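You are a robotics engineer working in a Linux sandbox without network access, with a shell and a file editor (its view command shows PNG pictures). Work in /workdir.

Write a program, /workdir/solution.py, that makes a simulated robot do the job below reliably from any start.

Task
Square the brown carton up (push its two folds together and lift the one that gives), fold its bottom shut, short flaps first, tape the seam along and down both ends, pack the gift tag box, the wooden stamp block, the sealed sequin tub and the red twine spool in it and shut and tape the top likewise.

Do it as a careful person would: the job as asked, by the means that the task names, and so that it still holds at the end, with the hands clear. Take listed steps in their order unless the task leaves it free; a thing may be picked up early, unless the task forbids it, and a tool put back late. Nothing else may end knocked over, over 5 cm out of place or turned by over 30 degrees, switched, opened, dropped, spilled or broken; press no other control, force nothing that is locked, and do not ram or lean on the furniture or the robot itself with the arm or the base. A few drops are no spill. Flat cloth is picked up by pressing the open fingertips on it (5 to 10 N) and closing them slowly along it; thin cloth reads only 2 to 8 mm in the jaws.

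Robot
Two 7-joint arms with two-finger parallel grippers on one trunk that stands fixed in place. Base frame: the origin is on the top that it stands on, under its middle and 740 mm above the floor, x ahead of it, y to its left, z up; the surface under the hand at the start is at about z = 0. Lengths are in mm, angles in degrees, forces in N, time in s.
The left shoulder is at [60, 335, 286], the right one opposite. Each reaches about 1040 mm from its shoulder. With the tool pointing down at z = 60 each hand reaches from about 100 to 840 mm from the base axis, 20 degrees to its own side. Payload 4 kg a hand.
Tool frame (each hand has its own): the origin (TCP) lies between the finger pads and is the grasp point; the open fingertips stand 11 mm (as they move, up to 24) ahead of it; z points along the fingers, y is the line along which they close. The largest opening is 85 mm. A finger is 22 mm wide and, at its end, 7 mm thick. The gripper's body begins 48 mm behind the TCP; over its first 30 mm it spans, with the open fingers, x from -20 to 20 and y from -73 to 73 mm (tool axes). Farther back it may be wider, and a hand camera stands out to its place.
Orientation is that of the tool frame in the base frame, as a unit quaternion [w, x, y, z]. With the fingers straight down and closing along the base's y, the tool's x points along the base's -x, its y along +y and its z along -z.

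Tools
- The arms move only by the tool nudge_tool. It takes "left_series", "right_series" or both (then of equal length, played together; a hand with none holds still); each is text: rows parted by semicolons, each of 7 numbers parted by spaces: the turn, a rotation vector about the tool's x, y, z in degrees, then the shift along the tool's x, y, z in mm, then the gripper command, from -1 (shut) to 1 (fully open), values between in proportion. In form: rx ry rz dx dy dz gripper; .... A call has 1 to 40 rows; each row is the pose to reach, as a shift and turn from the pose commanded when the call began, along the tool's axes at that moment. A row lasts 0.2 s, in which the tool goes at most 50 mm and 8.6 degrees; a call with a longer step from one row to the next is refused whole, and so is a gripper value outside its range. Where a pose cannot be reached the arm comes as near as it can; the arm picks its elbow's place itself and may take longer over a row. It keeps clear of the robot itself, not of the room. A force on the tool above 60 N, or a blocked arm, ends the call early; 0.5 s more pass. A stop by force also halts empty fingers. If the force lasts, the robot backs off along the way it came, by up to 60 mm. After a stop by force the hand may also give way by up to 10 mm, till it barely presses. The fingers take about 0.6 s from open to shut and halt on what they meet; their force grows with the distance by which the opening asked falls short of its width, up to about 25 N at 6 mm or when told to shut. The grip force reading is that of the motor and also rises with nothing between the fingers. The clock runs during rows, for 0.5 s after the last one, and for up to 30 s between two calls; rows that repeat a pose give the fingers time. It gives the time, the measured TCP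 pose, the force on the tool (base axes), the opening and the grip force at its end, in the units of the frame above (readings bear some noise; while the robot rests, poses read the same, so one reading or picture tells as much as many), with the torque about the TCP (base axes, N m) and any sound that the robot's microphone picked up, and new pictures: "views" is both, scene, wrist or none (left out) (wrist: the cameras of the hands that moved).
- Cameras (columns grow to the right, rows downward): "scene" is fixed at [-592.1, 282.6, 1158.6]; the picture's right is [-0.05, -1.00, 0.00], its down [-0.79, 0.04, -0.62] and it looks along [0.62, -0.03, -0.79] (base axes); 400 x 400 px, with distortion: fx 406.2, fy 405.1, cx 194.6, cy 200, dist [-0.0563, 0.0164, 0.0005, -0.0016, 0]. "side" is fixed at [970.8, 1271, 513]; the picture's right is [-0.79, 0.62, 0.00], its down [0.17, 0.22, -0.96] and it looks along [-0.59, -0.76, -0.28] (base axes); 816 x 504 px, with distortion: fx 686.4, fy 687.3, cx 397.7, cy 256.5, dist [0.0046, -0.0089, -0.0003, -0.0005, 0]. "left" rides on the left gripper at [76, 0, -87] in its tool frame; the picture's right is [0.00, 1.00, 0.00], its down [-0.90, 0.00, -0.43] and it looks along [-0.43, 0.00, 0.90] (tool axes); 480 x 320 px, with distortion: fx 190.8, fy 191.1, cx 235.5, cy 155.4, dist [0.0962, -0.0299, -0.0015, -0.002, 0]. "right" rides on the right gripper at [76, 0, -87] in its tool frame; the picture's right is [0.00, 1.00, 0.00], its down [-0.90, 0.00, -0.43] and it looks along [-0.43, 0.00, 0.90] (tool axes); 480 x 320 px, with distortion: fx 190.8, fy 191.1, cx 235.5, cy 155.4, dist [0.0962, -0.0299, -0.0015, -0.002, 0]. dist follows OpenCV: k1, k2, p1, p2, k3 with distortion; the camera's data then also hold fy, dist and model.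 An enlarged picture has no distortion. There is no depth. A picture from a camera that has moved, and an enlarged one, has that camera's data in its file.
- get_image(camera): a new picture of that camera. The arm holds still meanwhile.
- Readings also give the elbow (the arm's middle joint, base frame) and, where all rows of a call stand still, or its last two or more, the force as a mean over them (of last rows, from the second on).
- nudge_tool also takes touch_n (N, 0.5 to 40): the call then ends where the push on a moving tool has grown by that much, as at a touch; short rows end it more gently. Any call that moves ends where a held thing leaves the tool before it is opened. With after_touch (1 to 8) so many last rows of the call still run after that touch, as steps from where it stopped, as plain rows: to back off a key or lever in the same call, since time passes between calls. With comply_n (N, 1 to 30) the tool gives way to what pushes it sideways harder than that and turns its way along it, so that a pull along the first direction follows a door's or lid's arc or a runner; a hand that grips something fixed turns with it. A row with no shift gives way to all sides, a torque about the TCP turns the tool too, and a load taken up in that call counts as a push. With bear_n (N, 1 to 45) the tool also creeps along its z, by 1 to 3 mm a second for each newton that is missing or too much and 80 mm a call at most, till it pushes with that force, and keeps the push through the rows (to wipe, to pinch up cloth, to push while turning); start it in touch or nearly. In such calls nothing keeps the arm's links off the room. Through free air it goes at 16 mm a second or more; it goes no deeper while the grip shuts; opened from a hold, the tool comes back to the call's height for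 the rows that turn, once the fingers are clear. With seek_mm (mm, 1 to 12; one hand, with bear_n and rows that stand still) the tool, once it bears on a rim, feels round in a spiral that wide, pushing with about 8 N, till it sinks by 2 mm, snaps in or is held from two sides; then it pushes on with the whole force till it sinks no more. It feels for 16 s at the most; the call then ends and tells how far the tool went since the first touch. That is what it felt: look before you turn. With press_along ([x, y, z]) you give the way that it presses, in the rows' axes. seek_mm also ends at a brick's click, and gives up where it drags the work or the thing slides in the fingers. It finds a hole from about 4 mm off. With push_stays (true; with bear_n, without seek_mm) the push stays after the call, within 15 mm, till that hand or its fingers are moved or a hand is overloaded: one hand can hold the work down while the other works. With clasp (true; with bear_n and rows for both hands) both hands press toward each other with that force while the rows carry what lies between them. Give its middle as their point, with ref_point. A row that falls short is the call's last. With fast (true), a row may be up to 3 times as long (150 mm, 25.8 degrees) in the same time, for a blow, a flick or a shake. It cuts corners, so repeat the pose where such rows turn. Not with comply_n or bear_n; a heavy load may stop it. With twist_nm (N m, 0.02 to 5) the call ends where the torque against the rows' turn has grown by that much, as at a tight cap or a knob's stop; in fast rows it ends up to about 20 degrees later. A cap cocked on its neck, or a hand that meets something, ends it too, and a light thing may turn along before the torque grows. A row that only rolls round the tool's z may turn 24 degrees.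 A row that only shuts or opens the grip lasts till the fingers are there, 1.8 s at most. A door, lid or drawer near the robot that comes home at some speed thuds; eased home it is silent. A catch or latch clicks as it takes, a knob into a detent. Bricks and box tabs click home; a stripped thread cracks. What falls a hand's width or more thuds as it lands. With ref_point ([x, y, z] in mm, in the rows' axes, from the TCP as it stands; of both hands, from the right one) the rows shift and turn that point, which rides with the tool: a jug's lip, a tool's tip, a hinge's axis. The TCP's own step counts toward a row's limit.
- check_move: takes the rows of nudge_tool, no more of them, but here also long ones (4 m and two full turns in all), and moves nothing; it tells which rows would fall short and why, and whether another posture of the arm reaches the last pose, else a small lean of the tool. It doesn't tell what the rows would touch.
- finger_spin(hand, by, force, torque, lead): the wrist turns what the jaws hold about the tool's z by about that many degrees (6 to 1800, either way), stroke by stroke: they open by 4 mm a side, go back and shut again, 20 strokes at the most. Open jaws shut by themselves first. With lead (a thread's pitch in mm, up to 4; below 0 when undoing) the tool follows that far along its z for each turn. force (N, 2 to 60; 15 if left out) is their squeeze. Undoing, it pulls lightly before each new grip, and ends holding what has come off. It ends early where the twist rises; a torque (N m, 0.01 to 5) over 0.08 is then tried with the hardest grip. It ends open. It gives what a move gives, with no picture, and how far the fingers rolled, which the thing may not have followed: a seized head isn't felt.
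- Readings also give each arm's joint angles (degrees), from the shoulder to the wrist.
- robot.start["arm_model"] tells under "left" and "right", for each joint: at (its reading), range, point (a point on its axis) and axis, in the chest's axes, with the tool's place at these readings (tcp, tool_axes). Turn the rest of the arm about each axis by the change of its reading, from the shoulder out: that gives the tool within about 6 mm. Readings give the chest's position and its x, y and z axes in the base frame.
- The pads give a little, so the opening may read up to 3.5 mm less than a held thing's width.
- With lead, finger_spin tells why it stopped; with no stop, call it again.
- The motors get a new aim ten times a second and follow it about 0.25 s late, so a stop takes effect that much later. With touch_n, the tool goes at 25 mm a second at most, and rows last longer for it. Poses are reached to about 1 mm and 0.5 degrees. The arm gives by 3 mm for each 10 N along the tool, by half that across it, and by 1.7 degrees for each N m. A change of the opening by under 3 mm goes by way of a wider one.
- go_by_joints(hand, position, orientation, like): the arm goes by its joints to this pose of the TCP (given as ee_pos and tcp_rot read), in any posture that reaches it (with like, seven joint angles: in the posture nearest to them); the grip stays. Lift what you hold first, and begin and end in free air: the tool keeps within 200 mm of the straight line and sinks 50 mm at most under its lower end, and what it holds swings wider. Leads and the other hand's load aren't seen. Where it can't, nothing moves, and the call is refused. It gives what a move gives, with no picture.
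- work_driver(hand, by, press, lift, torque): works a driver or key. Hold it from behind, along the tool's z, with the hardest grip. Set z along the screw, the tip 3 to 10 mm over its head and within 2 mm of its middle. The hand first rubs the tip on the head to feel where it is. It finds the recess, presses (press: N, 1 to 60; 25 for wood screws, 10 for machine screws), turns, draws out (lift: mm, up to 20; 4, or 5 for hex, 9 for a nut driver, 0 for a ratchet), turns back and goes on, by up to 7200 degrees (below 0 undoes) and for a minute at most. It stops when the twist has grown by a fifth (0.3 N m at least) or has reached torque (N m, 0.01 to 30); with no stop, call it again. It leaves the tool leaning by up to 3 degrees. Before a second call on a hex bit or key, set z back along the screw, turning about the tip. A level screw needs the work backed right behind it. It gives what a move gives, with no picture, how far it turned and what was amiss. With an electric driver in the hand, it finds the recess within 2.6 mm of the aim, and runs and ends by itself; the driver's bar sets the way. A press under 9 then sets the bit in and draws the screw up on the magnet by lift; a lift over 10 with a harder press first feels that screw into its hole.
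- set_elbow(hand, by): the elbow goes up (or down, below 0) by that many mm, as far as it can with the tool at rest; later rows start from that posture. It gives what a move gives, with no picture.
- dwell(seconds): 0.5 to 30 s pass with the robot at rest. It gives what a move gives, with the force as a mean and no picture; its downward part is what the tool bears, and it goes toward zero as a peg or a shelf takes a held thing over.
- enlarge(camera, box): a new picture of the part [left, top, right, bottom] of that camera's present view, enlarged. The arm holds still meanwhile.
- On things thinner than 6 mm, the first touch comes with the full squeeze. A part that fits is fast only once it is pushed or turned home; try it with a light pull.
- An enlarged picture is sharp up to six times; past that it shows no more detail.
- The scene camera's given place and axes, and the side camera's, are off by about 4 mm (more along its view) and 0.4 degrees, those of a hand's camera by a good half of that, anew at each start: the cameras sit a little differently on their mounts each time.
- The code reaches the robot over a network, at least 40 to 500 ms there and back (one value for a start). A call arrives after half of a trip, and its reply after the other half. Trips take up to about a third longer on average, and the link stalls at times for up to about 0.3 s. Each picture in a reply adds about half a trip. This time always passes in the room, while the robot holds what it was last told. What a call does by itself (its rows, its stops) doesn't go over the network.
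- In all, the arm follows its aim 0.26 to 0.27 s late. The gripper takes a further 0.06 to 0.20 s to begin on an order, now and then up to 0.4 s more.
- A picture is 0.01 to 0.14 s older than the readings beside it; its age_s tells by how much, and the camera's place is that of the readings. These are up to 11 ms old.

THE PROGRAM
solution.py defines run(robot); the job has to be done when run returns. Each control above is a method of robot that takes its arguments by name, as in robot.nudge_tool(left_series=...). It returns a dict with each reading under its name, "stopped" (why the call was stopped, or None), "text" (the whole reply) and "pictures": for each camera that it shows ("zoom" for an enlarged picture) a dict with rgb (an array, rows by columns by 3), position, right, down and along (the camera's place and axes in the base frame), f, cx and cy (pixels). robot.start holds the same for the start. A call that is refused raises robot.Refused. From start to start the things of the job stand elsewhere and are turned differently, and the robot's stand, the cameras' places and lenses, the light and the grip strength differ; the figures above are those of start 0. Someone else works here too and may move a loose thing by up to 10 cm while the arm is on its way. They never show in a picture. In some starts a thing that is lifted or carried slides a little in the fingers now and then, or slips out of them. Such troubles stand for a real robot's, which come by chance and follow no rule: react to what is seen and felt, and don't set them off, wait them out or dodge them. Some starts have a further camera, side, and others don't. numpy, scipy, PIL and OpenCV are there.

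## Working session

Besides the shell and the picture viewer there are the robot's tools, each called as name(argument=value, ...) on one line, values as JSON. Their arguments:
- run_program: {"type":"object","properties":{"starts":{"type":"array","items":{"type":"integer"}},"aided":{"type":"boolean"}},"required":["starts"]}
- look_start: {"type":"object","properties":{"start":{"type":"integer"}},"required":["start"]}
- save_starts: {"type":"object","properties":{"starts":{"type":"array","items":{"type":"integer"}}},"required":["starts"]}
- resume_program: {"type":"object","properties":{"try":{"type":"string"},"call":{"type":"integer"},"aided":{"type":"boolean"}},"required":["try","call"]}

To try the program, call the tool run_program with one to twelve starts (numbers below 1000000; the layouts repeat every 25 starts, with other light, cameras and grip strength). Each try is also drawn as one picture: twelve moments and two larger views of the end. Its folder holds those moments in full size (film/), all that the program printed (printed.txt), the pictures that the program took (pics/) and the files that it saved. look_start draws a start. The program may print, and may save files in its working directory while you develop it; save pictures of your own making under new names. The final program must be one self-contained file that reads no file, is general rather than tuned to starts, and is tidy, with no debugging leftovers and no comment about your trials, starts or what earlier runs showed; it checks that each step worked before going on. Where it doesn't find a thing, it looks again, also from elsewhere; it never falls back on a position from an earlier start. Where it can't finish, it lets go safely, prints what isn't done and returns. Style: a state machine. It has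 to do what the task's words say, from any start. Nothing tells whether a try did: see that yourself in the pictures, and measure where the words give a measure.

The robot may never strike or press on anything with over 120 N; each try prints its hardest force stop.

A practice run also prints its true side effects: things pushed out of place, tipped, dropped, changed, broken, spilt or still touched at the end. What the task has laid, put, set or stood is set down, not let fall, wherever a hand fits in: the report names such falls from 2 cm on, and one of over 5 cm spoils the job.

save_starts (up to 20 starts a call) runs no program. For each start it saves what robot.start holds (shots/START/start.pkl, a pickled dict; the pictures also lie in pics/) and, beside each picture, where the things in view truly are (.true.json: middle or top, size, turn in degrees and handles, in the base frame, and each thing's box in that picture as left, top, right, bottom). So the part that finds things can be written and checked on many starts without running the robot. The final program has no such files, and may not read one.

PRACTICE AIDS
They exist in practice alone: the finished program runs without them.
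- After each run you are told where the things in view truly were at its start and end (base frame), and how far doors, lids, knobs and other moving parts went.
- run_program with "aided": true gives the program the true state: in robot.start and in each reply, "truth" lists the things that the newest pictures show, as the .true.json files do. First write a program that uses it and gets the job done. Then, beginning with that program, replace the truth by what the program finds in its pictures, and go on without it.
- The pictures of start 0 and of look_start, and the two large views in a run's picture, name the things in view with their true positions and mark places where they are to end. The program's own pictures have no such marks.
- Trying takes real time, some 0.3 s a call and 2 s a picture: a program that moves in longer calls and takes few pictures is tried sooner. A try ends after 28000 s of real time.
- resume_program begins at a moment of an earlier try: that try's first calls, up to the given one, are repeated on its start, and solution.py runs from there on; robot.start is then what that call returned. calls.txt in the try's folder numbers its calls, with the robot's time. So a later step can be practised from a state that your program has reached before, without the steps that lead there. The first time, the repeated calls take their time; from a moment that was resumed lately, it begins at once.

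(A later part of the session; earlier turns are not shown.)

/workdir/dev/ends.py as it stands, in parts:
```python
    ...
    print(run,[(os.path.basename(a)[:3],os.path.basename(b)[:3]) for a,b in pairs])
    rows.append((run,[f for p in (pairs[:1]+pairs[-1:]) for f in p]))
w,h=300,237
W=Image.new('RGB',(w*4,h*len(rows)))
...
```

run_program(starts=[402,422,400,401,404,408,409,410,413,417,419,421])

```text
start 402: the program ran to its end; ended at 1175 s after 467 calls; force stops 0; side effects: none; picture: runs/093_start402/film.png
truly, at the start (base frame, mm): brown carton middle [161.0, 190.0, 2.0], turned -144.0 degrees; gift tag box middle [467.0, 375.0, 20.0], turned -161.0 degrees; brown carton inside top [135.0, 226.0, 79.0], turned -144.0 degrees; wooden stamp block middle [465.0, 550.0, 16.0], turned -168.0 degrees; sealed sequin tub middle [377.0, 521.0, 29.0], turned -164.0 degrees; red twine spool middle [435.0, 454.0, 34.0], turned 16.0 degrees; carton leaflet middle [357.0, -53.0, 133.0], turned -116.0 degrees; order tray middle [443.0, 461.0, 5.0], turned -164.0 degrees
truly, at the end (base frame, mm): brown carton middle [321.0, 173.0, 52.0], turned -136.0 degrees; gift tag box middle [305.0, 260.0, 23.0], turned -136.0 degrees; brown carton inside top [267.0, 228.0, 8.0], turned -136.0 degrees; wooden stamp block middle [306.0, 263.0, 51.0], turned -135.0 degrees; sealed sequin tub middle [205.0, 166.0, 32.0], turned -167.0 degrees; red twine spool middle [243.0, 207.0, 36.0], turned 13.0 degrees; order tray middle [444.0, 463.0, 5.0], turned -164.0 degrees; carton leaflet middle [357.0, -53.0, 133.0], turned -116.0 degrees; brown carton left top flap middle [319.0, 276.0, 99.0], turned to 90.0 degrees (shut 90.0, open 0.0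); brown carton left wall middle [345.0, 304.0, 52.0], turned to 87.4 degrees (shut 90.0, open 0.0); brown carton right wall middle [185.0, 148.0, 52.0], turned to 87.4 degrees (shut 90.0, open 0.0); brown carton back top flap middle [236.0, 251.0, 103.0], turned to 90.2 degrees (shut 90.0, open 0.0); brown carton front top flap middle [294.0, 200.0, 103.0], turned to 90.3 degrees (shut 90.0, open 0.0); brown carton left bottom flap middle [319.0, 276.0, 5.0], turned to 89.7 degrees (shut 90.0, open 0.0); brown carton back wall middle [209.0, 278.0, 52.0], turned to 92.6 degrees (shut 90.0, open 0.0); brown carton right bottom flap middle [211.0, 175.0, 5.0], turned to 89.7 degrees (shut 90.0, open 0.0)
truly, parts that move: brown carton left top flap turns from 90 (shut) to 0 (open) degrees: 0 at the start, 0 to 114 on the way, 90 at the end; brown carton left wall turns from 90 (shut) to 0 (open) degrees: 2 at the start, 2 to 135.1 on the way, 87.4 at the end; brown carton front top flap turns from 90 (shut) to 0 (open) degrees: 0 at the start, -0.6 to 90.3 on the way, 90.3 at the end; brown carton left bottom flap turns from 90 (shut) to 0 (open) degrees: 0 at the start, 0 to 130.9 on the way, 89.7 at the end; brown carton back wall turns from 90 (shut) to 0 (open) degrees: 178 at the start, 45 to 178 on the way, 92.6 at the end; brown carton front bottom flap turns from 90 (shut) to 0 (open) degrees: 0 at the start, 0 to 90.3 on the way, 90 at the end; brown carton back top flap turns from 90 (shut) to 0 (open) degrees: 0 at the start, -3.8 to 90.3 on the way, 90.2 at the end; brown carton back bottom flap turns from 90 (shut) to 0 (open) degrees: 0 at the start, 0 to 90.3 on the way, 90 at the end
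The carton is packed, shut and taped.

start 422: the program ran to its end; ended at 1184 s after 473 calls; force stops 0; side effects: none; picture: runs/093_start422/film.png
truly, at the start (base frame, mm): brown carton middle [69.0, 178.0, 2.0], turned -135.0 degrees; gift tag box middle [413.0, 431.0, 20.0], turned -124.0 degrees; brown carton inside top [37.0, 209.0, 79.0], turned -135.0 degrees; wooden stamp block middle [304.0, 569.0, 16.0], turned -131.0 degrees; sealed sequin tub middle [252.0, 491.0, 29.0], turned -127.0 degrees; red twine spool middle [339.0, 474.0, 34.0], turned 53.0 degrees; carton leaflet middle [309.0, -20.0, 133.0], turned -117.0 degrees; order tray middle [341.0, 485.0, 5.0], turned -127.0 degrees
truly, at the end (base frame, mm): brown carton middle [321.0, 167.0, 52.0], turned -137.0 degrees; gift tag box middle [306.0, 257.0, 23.0], turned 43.0 degrees; brown carton inside top [269.0, 223.0, 8.0], turned -137.0 degrees; wooden stamp block middle [307.0, 257.0, 51.0], turned -137.0 degrees; sealed sequin tub middle [203.0, 161.0, 32.0], turned -168.0 degrees; red twine spool middle [245.0, 204.0, 36.0], turned 42.0 degrees; carton leaflet middle [323.0, -32.0, 133.0], turned -128.0 degrees; order tray middle [342.0, 485.0, 5.0], turned -127.0 degrees; brown carton left top flap middle [321.0, 270.0, 99.0], turned to 90.0 degrees (shut 90.0, open 0.0); brown carton left wall middle [348.0, 298.0, 52.0], turned to 87.4 degrees (shut 90.0, open 0.0); brown carton back top flap middle [237.0, 247.0, 103.0], turned to 90.2 degrees (shut 90.0, open 0.0); brown carton front top flap middle [295.0, 195.0, 103.0], turned to 90.3 degrees (shut 90.0, open 0.0); brown carton back wall middle [211.0, 275.0, 52.0], turned to 92.6 degrees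 (shut 90.0, open 0.0); brown carton left bottom flap middle [321.0, 270.0, 5.0], turned to 89.7 degrees (shut 90.0, open 0.0); brown carton right top flap middle [211.0, 171.0, 99.0], turned to 90.0 degrees (shut 90.0, open 0.0); brown carton back bottom flap middle [237.0, 247.0, 2.0], turned to 90.0 degrees (shut 90.0, open 0.0)
truly, parts that move: brown carton left wall turns from 90 (shut) to 0 (open) degrees: 2 at the start, 2 to 135.1 on the way, 87.4 at the end; brown carton left top flap turns from 90 (shut) to 0 (open) degrees: 0 at the start, 0 to 113.6 on the way, 90 at the end; brown carton front top flap turns from 90 (shut) to 0 (open) degrees: 0 at the start, -0.1 to 90.3 on the way, 90.3 at the end; brown carton left bottom flap turns from 90 (shut) to 0 (open) degrees: 0 at the start, 0 to 132.1 on the way, 89.7 at the end; brown carton front bottom flap turns from 90 (shut) to 0 (open) degrees: 0 at the start, 0 to 90.3 on the way, 90 at the end; brown carton back wall turns from 90 (shut) to 0 (open) degrees: 178 at the start, 45 to 178 on the way, 92.6 at the end; brown carton back top flap turns from 90 (shut) to 0 (open) degrees: 0 at the start, -4 to 90.3 on the way, 90.2 at the end; brown carton back bottom flap turns from 90 (shut) to 0 (open) degrees: 0 at the start, -0.1 to 90.3 on the way, 90 at the end
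The carton is packed, shut and taped.

start 400: the program ran to its end; ended at 1411 s after 531 calls; force stops 0; side effects: none; picture: runs/093_start400/film.png
truly, at the start (base frame, mm): brown carton middle [171.0, 193.0, 2.0], turned -127.0 degrees; gift tag box middle [254.0, 456.0, 20.0], turned 63.0 degrees; brown carton inside top [135.0, 219.0, 79.0], turned -127.0 degrees; wooden stamp block middle [378.0, 331.0, 16.0], turned 56.0 degrees; sealed sequin tub middle [421.0, 414.0, 29.0], turned 60.0 degrees; red twine spool middle [332.0, 421.0, 34.0], turned -120.0 degrees; carton leaflet middle [384.0, -11.0, 133.0], turned -144.0 degrees; order tray middle [332.0, 410.0, 5.0], turned 60.0 degrees; brown carton back top flap middle [151.0, 19.0, 11.0], turned to 0.0 degrees (shut 90.0, open 0.0)
truly, at the end (base frame, mm): brown carton middle [308.0, 122.0, 52.0], turned -137.0 degrees; gift tag box middle [290.0, 212.0, 23.0], turned 43.0 degrees; brown carton inside top [256.0, 178.0, 8.0], turned -137.0 degrees; wooden stamp block middle [294.0, 218.0, 51.0], turned 43.0 degrees; sealed sequin tub middle [191.0, 118.0, 32.0], turned 43.0 degrees; red twine spool middle [233.0, 156.0, 36.0], turned -143.0 degrees; brown carton left top flap middle [308.0, 225.0, 99.0], turned to 90.0 degrees (shut 90.0, open 0.0); order tray middle [334.0, 413.0, 5.0], turned 60.0 degrees; brown carton left wall middle [335.0, 252.0, 52.0], turned to 87.4 degrees (shut 90.0, open 0.0); brown carton back top flap middle [225.0, 202.0, 103.0], turned to 90.1 degrees (shut 90.0, open 0.0); brown carton back wall middle [199.0, 230.0, 52.0], turned to 92.6 degrees (shut 90.0, open 0.0); brown carton front top flap middle [282.0, 150.0, 103.0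], turned to 90.3 degrees (shut 90.0, open 0.0); brown carton left bottom flap middle [308.0, 225.0, 5.0], turned to 89.7 degrees (shut 90.0, open 0.0); carton leaflet middle [384.0, -11.0, 133.0], turned -144.0 degrees; brown carton right top flap middle [199.0, 127.0, 99.0], turned to 90.0 degrees (shut 90.0, open 0.0); brown carton back bottom flap middle [225.0, 202.0, 2.0], turned to 90.0 degrees (shut 90.0, open 0.0)
truly, parts that move: brown carton back top flap turns from 90 (shut) to 0 (open) degrees: 0 at the start, -3.6 to 90.3 on the way, 90.1 at the end; brown carton left top flap turns from 90 (shut) to 0 (open) degrees: 0 at the start, 0 to 115.3 on the way, 90 at the end; brown carton left wall turns from 90 (shut) to 0 (open) degrees: 2 at the start, 2 to 135.1 on the way, 87.4 at the end; brown carton front top flap turns from 90 (shut) to 0 (open) degrees: 0 at the start, -0.8 to 90.3 on the way, 90.3 at the end; brown carton back wall turns from 90 (shut) to 0 (open) degrees: 178 at the start, 45 to 178 on the way, 92.6 at the end; brown carton left bottom flap turns from 90 (shut) to 0 (open) degrees: 0 at the start, 0 to 133 on the way, 89.7 at the end; brown carton front bottom flap turns from 90 (shut) to 0 (open) degrees: 0 at the start, 0 to 90.4 on the way, 90 at the end; brown carton back bottom flap turns from 90 (shut) to 0 (open) degrees: 0 at the start, -0.4 to 90.3 on the way, 90 at the end
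pick: the load slipped out of the fingers
pick: the load slipped out of the fingers
The carton is packed, shut and taped.

start 401: the program ran to its end; ended at 1258 s after 468 calls; force stops 0; side effects: none; picture: runs/093_start401/film.png
truly, at the start (base frame, mm): brown carton middle [158.0, 198.0, 2.0], turned -152.0 degrees; gift tag box middle [536.0, 421.0, 20.0], turned -93.0 degrees; brown carton inside top [137.0, 237.0, 79.0], turned -152.0 degrees; wooden stamp block middle [372.0, 485.0, 16.0], turned -100.0 degrees; sealed sequin tub middle [367.0, 392.0, 29.0], turned -96.0 degrees; red twine spool middle [450.0, 421.0, 34.0], turned 84.0 degrees; carton leaflet middle [313.0, -52.0, 133.0], turned -124.0 degrees; order tray middle [446.0, 431.0, 5.0], turned -96.0 degrees
truly, at the end (base frame, mm): brown carton middle [281.0, 148.0, 52.0], turned -138.0 degrees; gift tag box middle [264.0, 238.0, 23.0], turned 42.0 degrees; brown carton inside top [230.0, 205.0, 8.0], turned -138.0 degrees; wooden stamp block middle [270.0, 239.0, 51.0], turned 132.0 degrees; sealed sequin tub middle [163.0, 144.0, 32.0], turned -110.0 degrees; red twine spool middle [206.0, 184.0, 36.0], turned 71.0 degrees; carton leaflet middle [313.0, -52.0, 133.0], turned -124.0 degrees; order tray middle [439.0, 428.0, 5.0], turned -96.0 degrees; brown carton left top flap middle [283.0, 251.0, 99.0], turned to 90.0 degrees (shut 90.0, open 0.0); brown carton left wall middle [311.0, 277.0, 52.0], turned to 87.4 degrees (shut 90.0, open 0.0); brown carton back top flap middle [199.0, 230.0, 103.0], turned to 90.1 degrees (shut 90.0, open 0.0); brown carton front top flap middle [255.0, 176.0, 103.0], turned to 90.3 degrees (shut 90.0, open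 0.0); brown carton left bottom flap middle [283.0, 251.0, 5.0], turned to 89.7 degrees (shut 90.0, open 0.0); brown carton back wall middle [174.0, 258.0, 52.0], turned to 92.6 degrees (shut 90.0, open 0.0); brown carton right top flap middle [171.0, 155.0, 99.0], turned to 90.0 degrees (shut 90.0, open 0.0); brown carton back bottom flap middle [199.0, 230.0, 2.0], turned to 90.0 degrees (shut 90.0, open 0.0)
truly, parts that move: brown carton left top flap turns from 90 (shut) to 0 (open) degrees: 0 at the start, 0 to 114.3 on the way, 90 at the end; brown carton left wall turns from 90 (shut) to 0 (open) degrees: 2 at the start, 2 to 135.1 on the way, 87.4 at the end; brown carton front top flap turns from 90 (shut) to 0 (open) degrees: 0 at the start, 0 to 90.3 on the way, 90.3 at the end; brown carton back wall turns from 90 (shut) to 0 (open) degrees: 178 at the start, 45 to 178 on the way, 92.6 at the end; brown carton left bottom flap turns from 90 (shut) to 0 (open) degrees: 0 at the start, 0 to 131.2 on the way, 89.7 at the end; brown carton back top flap turns from 90 (shut) to 0 (open) degrees: 0 at the start, -3.8 to 90.3 on the way, 90.1 at the end; brown carton front bottom flap turns from 90 (shut) to 0 (open) degrees: 0 at the start, 0 to 90.3 on the way, 90 at the end; brown carton back bottom flap turns from 90 (shut) to 0 (open) degrees: 0 at the start, 0 to 90.3 on the way, 90 at the end
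The carton is packed, shut and taped.

start 404: the program ran to its end; ended at 1231 s after 483 calls; force stops 0; side effects: none; picture: runs/093_start404/film.png
truly, at the start (base frame, mm): brown carton middle [118.0, 186.0, 2.0], turned -123.0 degrees; gift tag box middle [426.0, 335.0, 20.0], turned -138.0 degrees; brown carton inside top [80.0, 210.0, 79.0], turned -123.0 degrees; wooden stamp block middle [354.0, 496.0, 16.0], turned -145.0 degrees; sealed sequin tub middle [285.0, 433.0, 29.0], turned -141.0 degrees; red twine spool middle [365.0, 395.0, 34.0], turned 39.0 degrees; carton leaflet middle [277.0, -33.0, 133.0], turned -124.0 degrees; order tray middle [370.0, 405.0, 5.0], turned -141.0 degrees; brown carton back top flap middle [110.0, 12.0, 11.0], turned to 0.0 degrees (shut 90.0, open 0.0)
truly, at the end (base frame, mm): brown carton middle [279.0, 126.0, 52.0], turned -137.0 degrees; gift tag box middle [260.0, 214.0, 23.0], turned 43.0 degrees; brown carton inside top [226.0, 182.0, 8.0], turned -137.0 degrees; wooden stamp block middle [267.0, 217.0, 51.0], turned 133.0 degrees; sealed sequin tub middle [161.0, 119.0, 32.0], turned -109.0 degrees; red twine spool middle [203.0, 160.0, 36.0], turned 42.0 degrees; carton leaflet middle [282.0, -39.0, 133.0], turned -135.0 degrees; brown carton right top flap middle [169.0, 131.0, 99.0], turned to 90.0 degrees (shut 90.0, open 0.0); brown carton front top flap middle [253.0, 154.0, 103.0], turned to 90.3 degrees (shut 90.0, open 0.0); brown carton right wall middle [142.0, 104.0, 52.0], turned to 87.4 degrees (shut 90.0, open 0.0); brown carton back top flap middle [195.0, 206.0, 103.0], turned to 90.2 degrees (shut 90.0, open 0.0); order tray middle [375.0, 410.0,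 5.0], turned -141.0 degrees; brown carton left top flap middle [279.0, 229.0, 99.0], turned to 90.0 degrees (shut 90.0, open 0.0); brown carton left wall middle [306.0, 256.0, 52.0], turned to 87.4 degrees (shut 90.0, open 0.0); brown carton right bottom flap middle [169.0, 131.0, 5.0], turned to 89.7 degrees (shut 90.0, open 0.0); brown carton front bottom flap middle [253.0, 154.0, 2.0], turned to 90.0 degrees (shut 90.0, open 0.0)
truly, parts that move: brown carton back top flap turns from 90 (shut) to 0 (open) degrees: 0 at the start, -2.9 to 90.3 on the way, 90.2 at the end; brown carton left wall turns from 90 (shut) to 0 (open) degrees: 2 at the start, 2 to 135.1 on the way, 87.4 at the end; brown carton left top flap turns from 90 (shut) to 0 (open) degrees: 0 at the start, 0 to 114.1 on the way, 90 at the end; brown carton front top flap turns from 90 (shut) to 0 (open) degrees: 0 at the start, -0.3 to 90.3 on the way, 90.3 at the end; brown carton left bottom flap turns from 90 (shut) to 0 (open) degrees: 0 at the start, 0 to 136.6 on the way, 89.7 at the end; brown carton front bottom flap turns from 90 (shut) to 0 (open) degrees: 0 at the start, 0 to 90.4 on the way, 90 at the end; brown carton back wall turns from 90 (shut) to 0 (open) degrees: 178 at the start, 45 to 178 on the way, 92.6 at the end; brown carton back bottom flap turns from 90 (shut) to 0 (open) degrees: 0 at the start, 0 to 90.3 on the way, 90 at the end
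The carton is packed, shut and taped.

start 408: the program ran to its end; ended at 1447 s after 570 calls; force stops 0; side effects: none; picture: runs/093_start408/film.png
truly, at the start (base frame, mm): brown carton middle [111.0, 192.0, 2.0], turned -133.0 degrees; gift tag box middle [288.0, 459.0, 20.0], turned 130.0 degrees; brown carton inside top [79.0, 223.0, 79.0], turned -133.0 degrees; wooden stamp block middle [451.0, 526.0, 16.0], turned 123.0 degrees; sealed sequin tub middle [391.0, 597.0, 29.0], turned 127.0 degrees; red twine spool middle [350.0, 518.0, 34.0], turned -53.0 degrees; order tray middle [360.0, 513.0, 5.0], turned 127.0 degrees; carton leaflet middle [321.0, 36.0, 133.0], turned -137.0 degrees
truly, at the end (base frame, mm): brown carton middle [305.0, 182.0, 52.0], turned -133.0 degrees; gift tag box middle [287.0, 268.0, 23.0], turned 48.0 degrees; brown carton inside top [249.0, 234.0, 8.0], turned -133.0 degrees; wooden stamp block middle [290.0, 271.0, 51.0], turned 47.0 degrees; sealed sequin tub middle [190.0, 169.0, 32.0], turned 131.0 degrees; red twine spool middle [230.0, 209.0, 36.0], turned -45.0 degrees; carton leaflet middle [334.0, 23.0, 133.0], turned -137.0 degrees; order tray middle [363.0, 505.0, 5.0], turned 127.0 degrees; brown carton left top flap middle [298.0, 285.0, 99.0], turned to 89.9 degrees (shut 90.0, open 0.0); brown carton left wall middle [323.0, 314.0, 52.0], turned to 87.4 degrees (shut 90.0, open 0.0); brown carton back top flap middle [216.0, 256.0, 103.0], turned to 90.1 degrees (shut 90.0, open 0.0); brown carton front top flap middle [277.0, 208.0, 103.0], turned to 90.2 degrees (shut 90.0, open 0.0); brown carton left bottom flap middle [298.0, 285.0, 5.0], turned to 89.7 degrees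 (shut 90.0, open 0.0); brown carton back wall middle [188.0, 282.0, 52.0], turned to 92.6 degrees (shut 90.0, open 0.0); brown carton right top flap middle [196.0, 179.0, 99.0], turned to 89.9 degrees (shut 90.0, open 0.0); brown carton right wall middle [171.0, 150.0, 52.0], turned to 87.4 degrees (shut 90.0, open 0.0)
truly, parts that move: brown carton left top flap turns from 90 (shut) to 0 (open) degrees: 0 at the start, 0 to 111.3 on the way, 89.9 at the end; brown carton front top flap turns from 90 (shut) to 0 (open) degrees: 0 at the start, -0.6 to 90.3 on the way, 90.2 at the end; brown carton left wall turns from 90 (shut) to 0 (open) degrees: 2 at the start, 2 to 135.1 on the way, 87.4 at the end; brown carton left bottom flap turns from 90 (shut) to 0 (open) degrees: 0 at the start, 0 to 131.1 on the way, 89.7 at the end; brown carton back top flap turns from 90 (shut) to 0 (open) degrees: 0 at the start, -3.6 to 90.4 on the way, 90.1 at the end; brown carton back wall turns from 90 (shut) to 0 (open) degrees: 178 at the start, 45 to 178 on the way, 92.6 at the end; brown carton front bottom flap turns from 90 (shut) to 0 (open) degrees: 0 at the start, 0 to 90.3 on the way, 90 at the end; brown carton back bottom flap turns from 90 (shut) to 0 (open) degrees: 0 at the start, -0.4 to 90.3 on the way, 90 at the end
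check_tape: the tape is not seen all along the top seam and down its ends
The carton is packed, shut and taped.

start 409: the program ran to its end; ended at 1089 s after 446 calls; force stops 0; side effects: none; picture: runs/093_start409/film.png
truly, at the start (base frame, mm): brown carton middle [113.0, 198.0, 2.0], turned -135.0 degrees; gift tag box middle [458.0, 421.0, 20.0], turned -116.0 degrees; brown carton inside top [82.0, 230.0, 79.0], turned -135.0 degrees; wooden stamp block middle [332.0, 543.0, 16.0], turned -123.0 degrees; sealed sequin tub middle [291.0, 459.0, 29.0], turned -119.0 degrees; red twine spool middle [379.0, 453.0, 34.0], turned 61.0 degrees; carton leaflet middle [325.0, -14.0, 133.0], turned -135.0 degrees; order tray middle [380.0, 465.0, 5.0], turned -119.0 degrees
truly, at the end (base frame, mm): brown carton middle [324.0, 165.0, 52.0], turned -138.0 degrees; gift tag box middle [309.0, 253.0, 23.0], turned -138.0 degrees; brown carton inside top [273.0, 222.0, 8.0], turned -138.0 degrees; wooden stamp block middle [312.0, 255.0, 51.0], turned 132.0 degrees; sealed sequin tub middle [206.0, 159.0, 32.0], turned -107.0 degrees; red twine spool middle [248.0, 200.0, 37.0], turned 43.0 degrees; brown carton left top flap middle [326.0, 269.0, 99.0], turned to 90.0 degrees (shut 90.0, open 0.0); order tray middle [373.0, 464.0, 5.0], turned -120.0 degrees; brown carton left wall middle [353.0, 295.0, 52.0], turned to 87.4 degrees (shut 90.0, open 0.0); carton leaflet middle [325.0, -14.0, 133.0], turned -135.0 degrees; brown carton back top flap middle [242.0, 247.0, 103.0], turned to 90.2 degrees (shut 90.0, open 0.0); brown carton front top flap middle [299.0, 194.0, 103.0], turned to 90.3 degrees (shut 90.0, open 0.0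); brown carton back wall middle [216.0, 275.0, 52.0], turned to 92.6 degrees (shut 90.0, open 0.0); brown carton left bottom flap middle [326.0, 269.0, 5.0], turned to 89.7 degrees (shut 90.0, open 0.0); brown carton right top flap middle [215.0, 172.0, 99.0], turned to 90.0 degrees (shut 90.0, open 0.0); brown carton back bottom flap middle [242.0, 247.0, 2.0], turned to 90.0 degrees (shut 90.0, open 0.0)
truly, parts that move: brown carton left top flap turns from 90 (shut) to 0 (open) degrees: 0 at the start, 0 to 113.5 on the way, 90 at the end; brown carton front top flap turns from 90 (shut) to 0 (open) degrees: 0 at the start, -0.9 to 90.3 on the way, 90.3 at the end; brown carton left wall turns from 90 (shut) to 0 (open) degrees: 2 at the start, 2 to 135.1 on the way, 87.4 at the end; brown carton left bottom flap turns from 90 (shut) to 0 (open) degrees: 0 at the start, 0 to 133.5 on the way, 89.7 at the end; brown carton back top flap turns from 90 (shut) to 0 (open) degrees: 0 at the start, -0.8 to 90.4 on the way, 90.2 at the end; brown carton back wall turns from 90 (shut) to 0 (open) degrees: 178 at the start, 45 to 178 on the way, 92.6 at the end; brown carton front bottom flap turns from 90 (shut) to 0 (open) degrees: 0 at the start, 0 to 90.3 on the way, 90 at the end; brown carton back bottom flap turns from 90 (shut) to 0 (open) degrees: 0 at the start, -0.3 to 90.3 on the way, 90 at the end
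The carton is packed, shut and taped.

start 410: the program ran to its end; ended at 1262 s after 505 calls; force stops 0; side effects: none; picture: runs/093_start410/film.png
truly, at the start (base frame, mm): brown carton middle [98.0, 208.0, 2.0], turned -137.0 degrees; gift tag box middle [502.0, 478.0, 20.0], turned -144.0 degrees; brown carton inside top [67.0, 241.0, 79.0], turned -137.0 degrees; wooden stamp block middle [446.0, 645.0, 16.0], turned -151.0 degrees; sealed sequin tub middle [372.0, 590.0, 29.0], turned -147.0 degrees; red twine spool middle [447.0, 544.0, 34.0], turned 33.0 degrees; order tray middle [453.0, 553.0, 5.0], turned -147.0 degrees; carton leaflet middle [280.0, -10.0, 133.0], turned -135.0 degrees
truly, at the end (base frame, mm): brown carton middle [311.0, 180.0, 52.0], turned -137.0 degrees; gift tag box middle [293.0, 271.0, 23.0], turned -137.0 degrees; brown carton inside top [259.0, 237.0, 8.0], turned -137.0 degrees; wooden stamp block middle [297.0, 272.0, 51.0], turned 133.0 degrees; sealed sequin tub middle [192.0, 175.0, 32.0], turned -169.0 degrees; red twine spool middle [234.0, 217.0, 36.0], turned 43.0 degrees; order tray middle [452.0, 551.0, 5.0], turned -147.0 degrees; carton leaflet middle [290.0, -20.0, 133.0], turned -138.0 degrees; brown carton left wall middle [338.0, 310.0, 52.0], turned to 87.4 degrees (shut 90.0, open 0.0); brown carton left top flap middle [312.0, 283.0, 99.0], turned to 90.0 degrees (shut 90.0, open 0.0); brown carton front top flap middle [285.0, 208.0, 103.0], turned to 90.3 degrees (shut 90.0, open 0.0); brown carton back top flap middle [228.0, 260.0, 103.0], turned to 90.2 degrees (shut 90.0, open 0.0); brown carton left bottom flap middle [312.0, 283.0, 5.0], turned to 89.7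 degrees (shut 90.0, open 0.0); brown carton right top flap middle [201.0, 185.0, 99.0], turned to 90.0 degrees (shut 90.0, open 0.0)
truly, parts that move: brown carton left top flap turns from 90 (shut) to 0 (open) degrees: 0 at the start, 0 to 112.5 on the way, 90 at the end; brown carton left wall turns from 90 (shut) to 0 (open) degrees: 2 at the start, 2 to 135.1 on the way, 87.4 at the end; brown carton front top flap turns from 90 (shut) to 0 (open) degrees: 0 at the start, -0.2 to 90.3 on the way, 90.3 at the end; brown carton back top flap turns from 90 (shut) to 0 (open) degrees: 0 at the start, -3.1 to 90.3 on the way, 90.2 at the end; brown carton left bottom flap turns from 90 (shut) to 0 (open) degrees: 0 at the start, 0 to 134.6 on the way, 89.7 at the end; brown carton back wall turns from 90 (shut) to 0 (open) degrees: 178 at the start, 45 to 178 on the way, 92.6 at the end; brown carton front bottom flap turns from 90 (shut) to 0 (open) degrees: 0 at the start, 0 to 90.3 on the way, 90 at the end; brown carton back bottom flap turns from 90 (shut) to 0 (open) degrees: 0 at the start, 0 to 90.4 on the way, 90 at the end
The carton is packed, shut and taped.

start 413: the program ran to its end; ended at 1129 s after 455 calls; force stops 0; side effects: none; picture: runs/093_start413/film.png
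truly, at the start (base frame, mm): brown carton middle [113.0, 198.0, 2.0], turned -135.0 degrees; gift tag box middle [307.0, 579.0, 20.0], turned 48.0 degrees; brown carton inside top [82.0, 230.0, 79.0], turned -135.0 degrees; wooden stamp block middle [396.0, 427.0, 16.0], turned 41.0 degrees; sealed sequin tub middle [458.0, 497.0, 29.0], turned 45.0 degrees; red twine spool middle [375.0, 526.0, 34.0], turned -135.0 degrees; carton leaflet middle [325.0, -14.0, 133.0], turned -135.0 degrees; order tray middle [371.0, 515.0, 5.0], turned 45.0 degrees
truly, at the end (base frame, mm): brown carton middle [353.0, 191.0, 52.0], turned -138.0 degrees; gift tag box middle [338.0, 281.0, 23.0], turned 43.0 degrees; brown carton inside top [301.0, 248.0, 8.0], turned -138.0 degrees; wooden stamp block middle [341.0, 282.0, 51.0], turned 43.0 degrees; sealed sequin tub middle [237.0, 187.0, 32.0], turned 40.0 degrees; red twine spool middle [276.0, 228.0, 36.0], turned -136.0 degrees; brown carton right top flap middle [243.0, 197.0, 99.0], turned to 90.0 degrees (shut 90.0, open 0.0); brown carton back top flap middle [270.0, 272.0, 103.0], turned to 90.2 degrees (shut 90.0, open 0.0); brown carton front top flap middle [327.0, 220.0, 103.0], turned to 90.3 degrees (shut 90.0, open 0.0); brown carton right wall middle [216.0, 170.0, 52.0], turned to 87.4 degrees (shut 90.0, open 0.0); brown carton left top flap middle [354.0, 294.0, 99.0], turned to 90.0 degrees (shut 90.0, open 0.0); brown carton back wall middle [244.0, 300.0, 52.0], turned to 92.6 degrees (shut 90.0, open 0.0); order tray middle [371.0, 517.0, 5.0], turned 45.0 degrees; brown carton back bottom flap middle [270.0, 272.0, 2.0], turned to 90.0 degrees (shut 90.0, open 0.0); brown carton left wall middle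 [381.0, 321.0, 52.0], turned to 87.4 degrees (shut 90.0, open 0.0); brown carton front bottom flap middle [327.0, 220.0, 2.0], turned to 90.0 degrees (shut 90.0, open 0.0)
truly, parts that move: brown carton left top flap turns from 90 (shut) to 0 (open) degrees: 0 at the start, 0 to 112.8 on the way, 90 at the end; brown carton left wall turns from 90 (shut) to 0 (open) degrees: 2 at the start, 2 to 135.1 on the way, 87.4 at the end; brown carton front top flap turns from 90 (shut) to 0 (open) degrees: 0 at the start, -0.2 to 90.3 on the way, 90.3 at the end; brown carton left bottom flap turns from 90 (shut) to 0 (open) degrees: 0 at the start, 0 to 131.8 on the way, 89.7 at the end; brown carton back top flap turns from 90 (shut) to 0 (open) degrees: 0 at the start, -3.2 to 90.3 on the way, 90.2 at the end; brown carton back wall turns from 90 (shut) to 0 (open) degrees: 178 at the start, 45 to 178 on the way, 92.6 at the end; brown carton front bottom flap turns from 90 (shut) to 0 (open) degrees: 0 at the start, 0 to 90.4 on the way, 90 at the end; brown carton back bottom flap turns from 90 (shut) to 0 (open) degrees: 0 at the start, 0 to 90.3 on the way, 90 at the end
The carton is packed, shut and taped.

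start 417: the program ran to its end; ended at 1450 s after 528 calls; force stops 0; side effects: order tray was pushed out of place; picture: runs/093_start417/film.png
truly, at the start (base frame, mm): brown carton middle [113.0, 198.0, 2.0], turned -135.0 degrees; gift tag box middle [449.0, 581.0, 20.0], turned -22.0 degrees; brown carton inside top [82.0, 230.0, 79.0], turned -135.0 degrees; wooden stamp block middle [336.0, 446.0, 16.0], turned -29.0 degrees; sealed sequin tub middle [423.0, 412.0, 29.0], turned -25.0 degrees; red twine spool middle [422.0, 500.0, 34.0], turned 155.0 degrees; order tray middle [411.0, 500.0, 5.0], turned -25.0 degrees; carton leaflet middle [325.0, -14.0, 133.0], turned -135.0 degrees
truly, at the end (base frame, mm): brown carton middle [269.0, 329.0, 127.0], turned -139.0 degrees; gift tag box middle [458.0, 695.0, 20.0], turned -37.0 degrees; brown carton inside top [319.0, 271.0, 171.0], turned -139.0 degrees; wooden stamp block middle [314.0, 593.0, 16.0], turned -44.0 degrees; sealed sequin tub middle [389.0, 537.0, 29.0], turned -40.0 degrees; red twine spool middle [411.0, 623.0, 34.0], turned 140.0 degrees; brown carton back bottom flap middle [351.0, 237.0, 200.0], turned to 53.0 degrees (shut 90.0, open 0.0); brown carton front bottom flap middle [289.0, 306.0, 200.0], turned to 52.6 degrees (shut 90.0, open 0.0); brown carton right bottom flap middle [264.0, 224.0, 175.0], turned to 87.5 degrees (shut 90.0, open 0.0); brown carton left bottom flap middle [376.0, 319.0, 175.0], turned to 87.6 degrees (shut 90.0, open 0.0); brown carton right wall middle [235.0, 198.0, 127.0], turned to 90.4 degrees (shut 90.0, open 0.0); carton leaflet middle [325.0, -14.0, 133.0], turned -135.0 degrees; brown carton back wall middle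 [371.0, 213.0, 127.0], turned to 89.6 degrees (shut 90.0, open 0.0); brown carton left wall middle [405.0, 344.0, 127.0], turned to 90.4 degrees (shut 90.0, open 0.0); brown carton right top flap middle [235.0, 198.0, 42.0], turned to 0.0 degrees (shut 90.0, open 0.0); brown carton back top flap middle [370.0, 214.0, 38.0], turned to 1.5 degrees (shut 90.0, open 0.0)
truly, parts that move: brown carton left top flap turns from 90 (shut) to 0 (open) degrees: 0 at the start, 0 to 0.2 on the way, 0.2 at the end; brown carton front top flap turns from 90 (shut) to 0 (open) degrees: 0 at the start, -0.6 to 1.2 on the way, 1.1 at the end; brown carton left wall turns from 90 (shut) to 0 (open) degrees: 2 at the start, 2 to 135.1 on the way, 90.4 at the end; brown carton left bottom flap turns from 90 (shut) to 0 (open) degrees: 0 at the start, 0 to 132.2 on the way, 87.6 at the end; brown carton back top flap turns from 90 (shut) to 0 (open) degrees: 0 at the start, 0 to 1.6 on the way, 1.5 at the end; brown carton back wall turns from 90 (shut) to 0 (open) degrees: 178 at the start, 45 to 178 on the way, 89.6 at the end; brown carton front bottom flap turns from 90 (shut) to 0 (open) degrees: 0 at the start, 0 to 90.3 on the way, 52.6 at the end; brown carton right bottom flap turns from 90 (shut) to 0 (open) degrees: -0 at the start, -0 to 131.6 on the way, 87.5 at the end
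hold_seam: the load slipped out of the fingers
seek_gun: cannot find the tape gun
seek_gun: cannot find the tape gun
seek_gun: cannot find the tape gun
seek_gun: cannot find the tape gun
Not done: shutting and taping its bottom; packing the gift tag box; packing the wooden stamp block; packing the sealed sequin tub; packing the red twine spool; shutting and taping its top; putting the tape gun and the tray back

start 419: the program ran to its end; ended at 1204 s after 471 calls; force stops 0; side effects: none; picture: runs/093_start419/film.png
truly, at the start (base frame, mm): brown carton middle [113.0, 198.0, 2.0], turned -135.0 degrees; gift tag box middle [311.0, 314.0, 20.0], turned 179.0 degrees; brown carton inside top [82.0, 230.0, 79.0], turned -135.0 degrees; wooden stamp block middle [368.0, 481.0, 16.0], turned 172.0 degrees; sealed sequin tub middle [275.0, 482.0, 29.0], turned 176.0 degrees; red twine spool middle [307.0, 399.0, 34.0], turned -4.0 degrees; carton leaflet middle [325.0, -14.0, 133.0], turned -135.0 degrees; order tray middle [317.0, 404.0, 5.0], turned 176.0 degrees
truly, at the end (base frame, mm): brown carton middle [418.0, 550.0, 52.0], turned 179.0 degrees; gift tag box middle [469.0, 629.0, 23.0], turned 180.0 degrees; brown carton inside top [420.0, 626.0, 8.0], turned 179.0 degrees; wooden stamp block middle [472.0, 626.0, 51.0], turned 89.0 degrees; sealed sequin tub middle [328.0, 629.0, 32.0], turned 118.0 degrees; red twine spool middle [386.0, 626.0, 37.0], turned -64.0 degrees; brown carton front top flap middle [419.0, 588.0, 103.0], turned to 90.3 degrees (shut 90.0, open 0.0); brown carton right top flap middle [343.0, 630.0, 99.0], turned to 89.9 degrees (shut 90.0, open 0.0); order tray middle [321.0, 407.0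, 5.0], turned 176.0 degrees; carton leaflet middle [325.0, -14.0, 133.0], turned -135.0 degrees; brown carton right wall middle [305.0, 629.0, 52.0], turned to 87.4 degrees (shut 90.0, open 0.0); brown carton back top flap middle [414.0, 665.0, 103.0], turned to 90.1 degrees (shut 90.0, open 0.0); brown carton left top flap middle [490.0, 623.0, 99.0], turned to 89.9 degrees (shut 90.0, open 0.0); brown carton front bottom flap middle [419.0, 588.0, 2.0], turned to 90.0 degrees (shut 90.0, open 0.0); brown carton left wall middle [528.0, 624.0, 52.0], turned to 87.4 degrees (shut 90.0, open 0.0); brown carton back wall middle [415.0, 703.0, 52.0], turned to 92.6 degrees (shut 90.0, open 0.0)
truly, parts that move: brown carton left top flap turns from 90 (shut) to 0 (open) degrees: 0 at the start, 0 to 113.7 on the way, 89.9 at the end; brown carton left wall turns from 90 (shut) to 0 (open) degrees: 2 at the start, 2 to 135.1 on the way, 87.4 at the end; brown carton front top flap turns from 90 (shut) to 0 (open) degrees: 0 at the start, -0.1 to 90.3 on the way, 90.3 at the end; brown carton left bottom flap turns from 90 (shut) to 0 (open) degrees: 0 at the start, 0 to 129.5 on the way, 89.7 at the end; brown carton front bottom flap turns from 90 (shut) to 0 (open) degrees: 0 at the start, 0 to 90.3 on the way, 90 at the end; brown carton back top flap turns from 90 (shut) to 0 (open) degrees: 0 at the start, -3.5 to 90.3 on the way, 90.1 at the end; brown carton back wall turns from 90 (shut) to 0 (open) degrees: 178 at the start, 45 to 178 on the way, 92.6 at the end; brown carton back bottom flap turns from 90 (shut) to 0 (open) degrees: 0 at the start, 0 to 90.4 on the way, 90 at the end
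The carton is packed, shut and taped.

start 421: the program ran to its end; ended at 1359 s after 525 calls; force stops 0; side effects: none; picture: runs/093_start421/film.png
truly, at the start (base frame, mm): brown carton middle [113.0, 198.0, 2.0], turned -135.0 degrees; gift tag box middle [409.0, 589.0, 20.0], turned -22.0 degrees; brown carton inside top [82.0, 230.0, 79.0], turned -135.0 degrees; wooden stamp block middle [297.0, 453.0, 16.0], turned -29.0 degrees; sealed sequin tub middle [384.0, 419.0, 29.0], turned -25.0 degrees; red twine spool middle [382.0, 507.0, 34.0], turned 155.0 degrees; carton leaflet middle [325.0, -14.0, 133.0], turned -135.0 degrees; order tray middle [371.0, 507.0, 5.0], turned -25.0 degrees
truly, at the end (base frame, mm): brown carton middle [294.0, 146.0, 54.0], turned -137.0 degrees; gift tag box middle [272.0, 243.0, 24.0], turned 44.0 degrees; brown carton inside top [242.0, 202.0, 9.0], turned -137.0 degrees; wooden stamp block middle [275.0, 238.0, 52.0], turned -136.0 degrees; sealed sequin tub middle [172.0, 143.0, 33.0], turned -16.0 degrees; red twine spool middle [219.0, 185.0, 37.0], turned 162.0 degrees; carton leaflet middle [325.0, -14.0, 133.0], turned -135.0 degrees; order tray middle [379.0, 508.0, 5.0], turned -25.0 degrees; brown carton left top flap middle [294.0, 250.0, 100.0], turned to 90.0 degrees (shut 90.0, open 0.0); brown carton left wall middle [321.0, 277.0, 53.0], turned to 87.4 degrees (shut 90.0, open 0.0); brown carton back top flap middle [210.0, 227.0, 103.0], turned to 90.2 degrees (shut 90.0, open 0.0); brown carton front top flap middle [268.0, 175.0, 104.0], turned to 90.3 degrees (shut 90.0, open 0.0); brown carton left bottom flap middle [295.0, 249.0, 6.0], turned to 89.7 degrees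 (shut 90.0, open 0.0); brown carton back wall middle [185.0, 254.0, 52.0], turned to 92.6 degrees (shut 90.0, open 0.0)
truly, parts that move: brown carton left top flap turns from 90 (shut) to 0 (open) degrees: 0 at the start, 0 to 115.3 on the way, 90 at the end; brown carton left wall turns from 90 (shut) to 0 (open) degrees: 2 at the start, 2 to 135.1 on the way, 87.4 at the end; brown carton front top flap turns from 90 (shut) to 0 (open) degrees: 0 at the start, 0 to 90.3 on the way, 90.3 at the end; brown carton left bottom flap turns from 90 (shut) to 0 (open) degrees: 0 at the start, 0 to 134.8 on the way, 89.7 at the end; brown carton back top flap turns from 90 (shut) to 0 (open) degrees: 0 at the start, -2.9 to 90.3 on the way, 90.2 at the end; brown carton back wall turns from 90 (shut) to 0 (open) degrees: 178 at the start, 45 to 178 on the way, 92.6 at the end; brown carton front bottom flap turns from 90 (shut) to 0 (open) degrees: 0 at the start, 0 to 90.3 on the way, 89.4 at the end; brown carton back bottom flap turns from 90 (shut) to 0 (open) degrees: 0 at the start, 0 to 90.4 on the way, 89.4 at the end
check_tape: the tape is not seen all along the bottom seam and down its ends
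The carton is packed, shut and taped.
```

```bash
cd /workdir && sed -i 's/for p in (pairs\[:1\]+pairs\[-1:\]) for f in p\]))/for p in (pairs[:1]+pairs[-1:]) for f in p])) if len(pairs)<3 else rows.extend([(run,[f for p in pairs[:2] for f in p]),(run,[f for p in pairs[2:4] for f in p])])/' dev/ends.py && python3 dev/ends.py 093_start{408,421}
```

```text
093_start408 [('270', '279'), ('518', '521'), ('592', '596')]
093_start421 [('233', '236'), ('314', '317'), ('546', '549')]
```

View /workdir/dev/m.png

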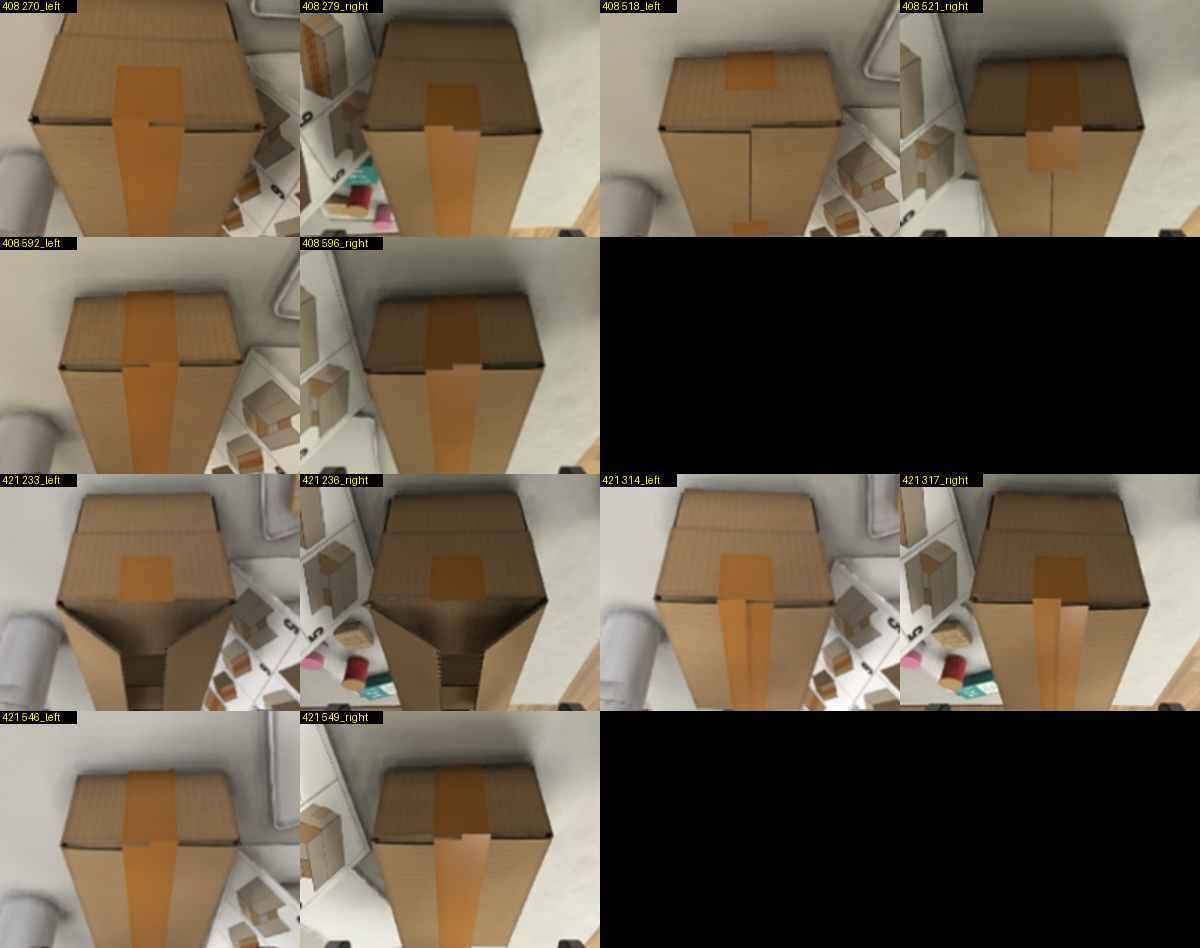

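View /workdir/runs/093_start417/film.png

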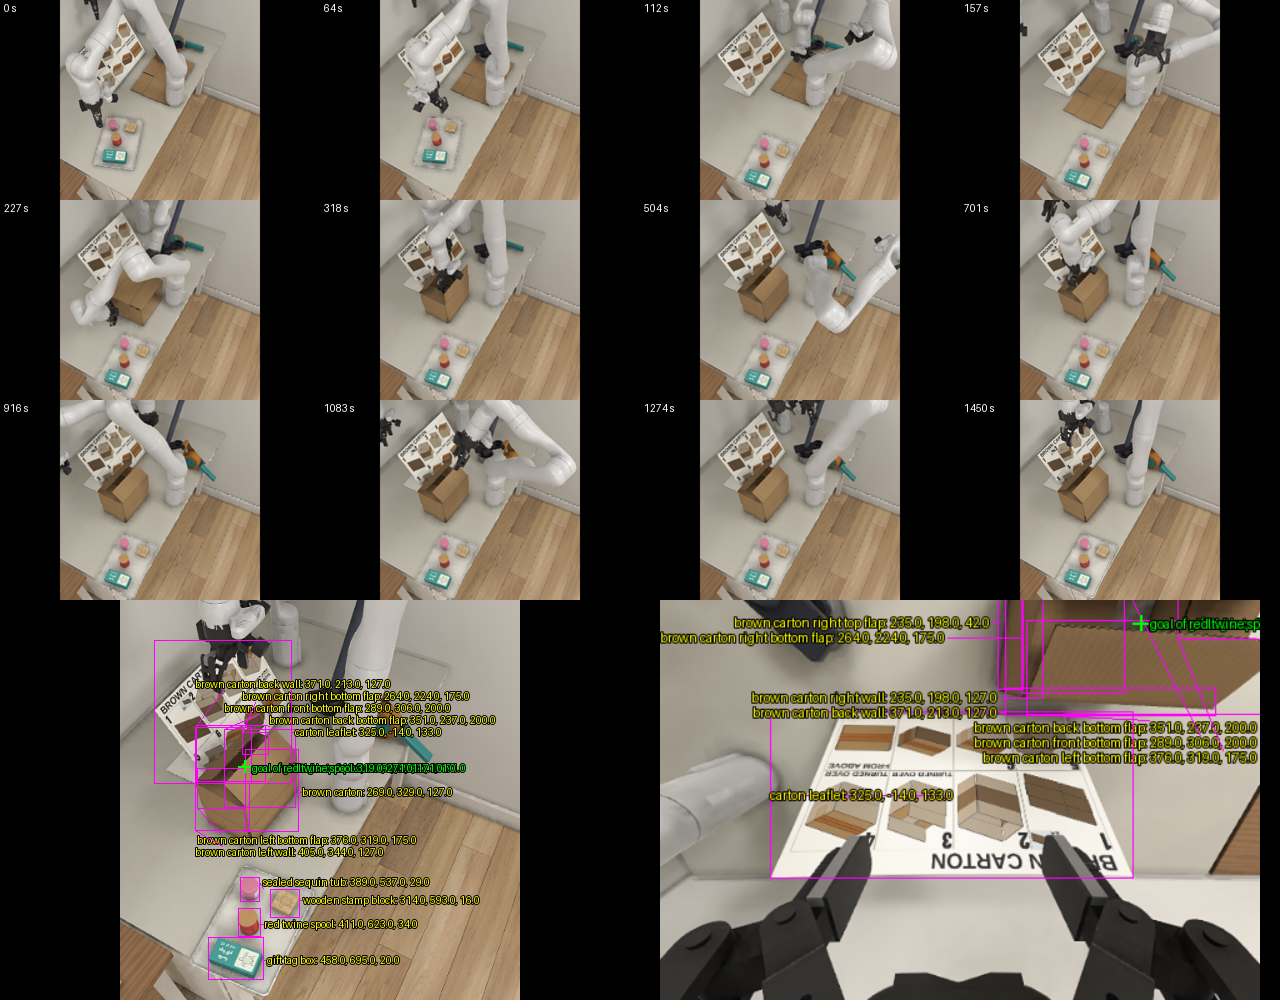

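```bash
cd /workdir && sed -i 's/w,h=300,237/w,h=210,166/' dev/ends.py && python3 dev/ends.py 093_start{402,422,400,401,404,409,410,413,419}
```

```text
093_start402 [('246', '250'), ('489', '493')]
093_start422 [('251', '253'), ('493', '497')]
093_start400 [('237', '240'), ('556', '558')]
093_start401 [('252', '255'), ('488', '491')]
093_start404 [('268', '271'), ('504', '507')]
093_start409 [('232', '235'), ('469', '471')]
093_start410 [('272', '275'), ('515', '518')]
093_start413 [('240', '242'), ('477', '481')]
093_start419 [('222', '235'), ('483', '489')]
```

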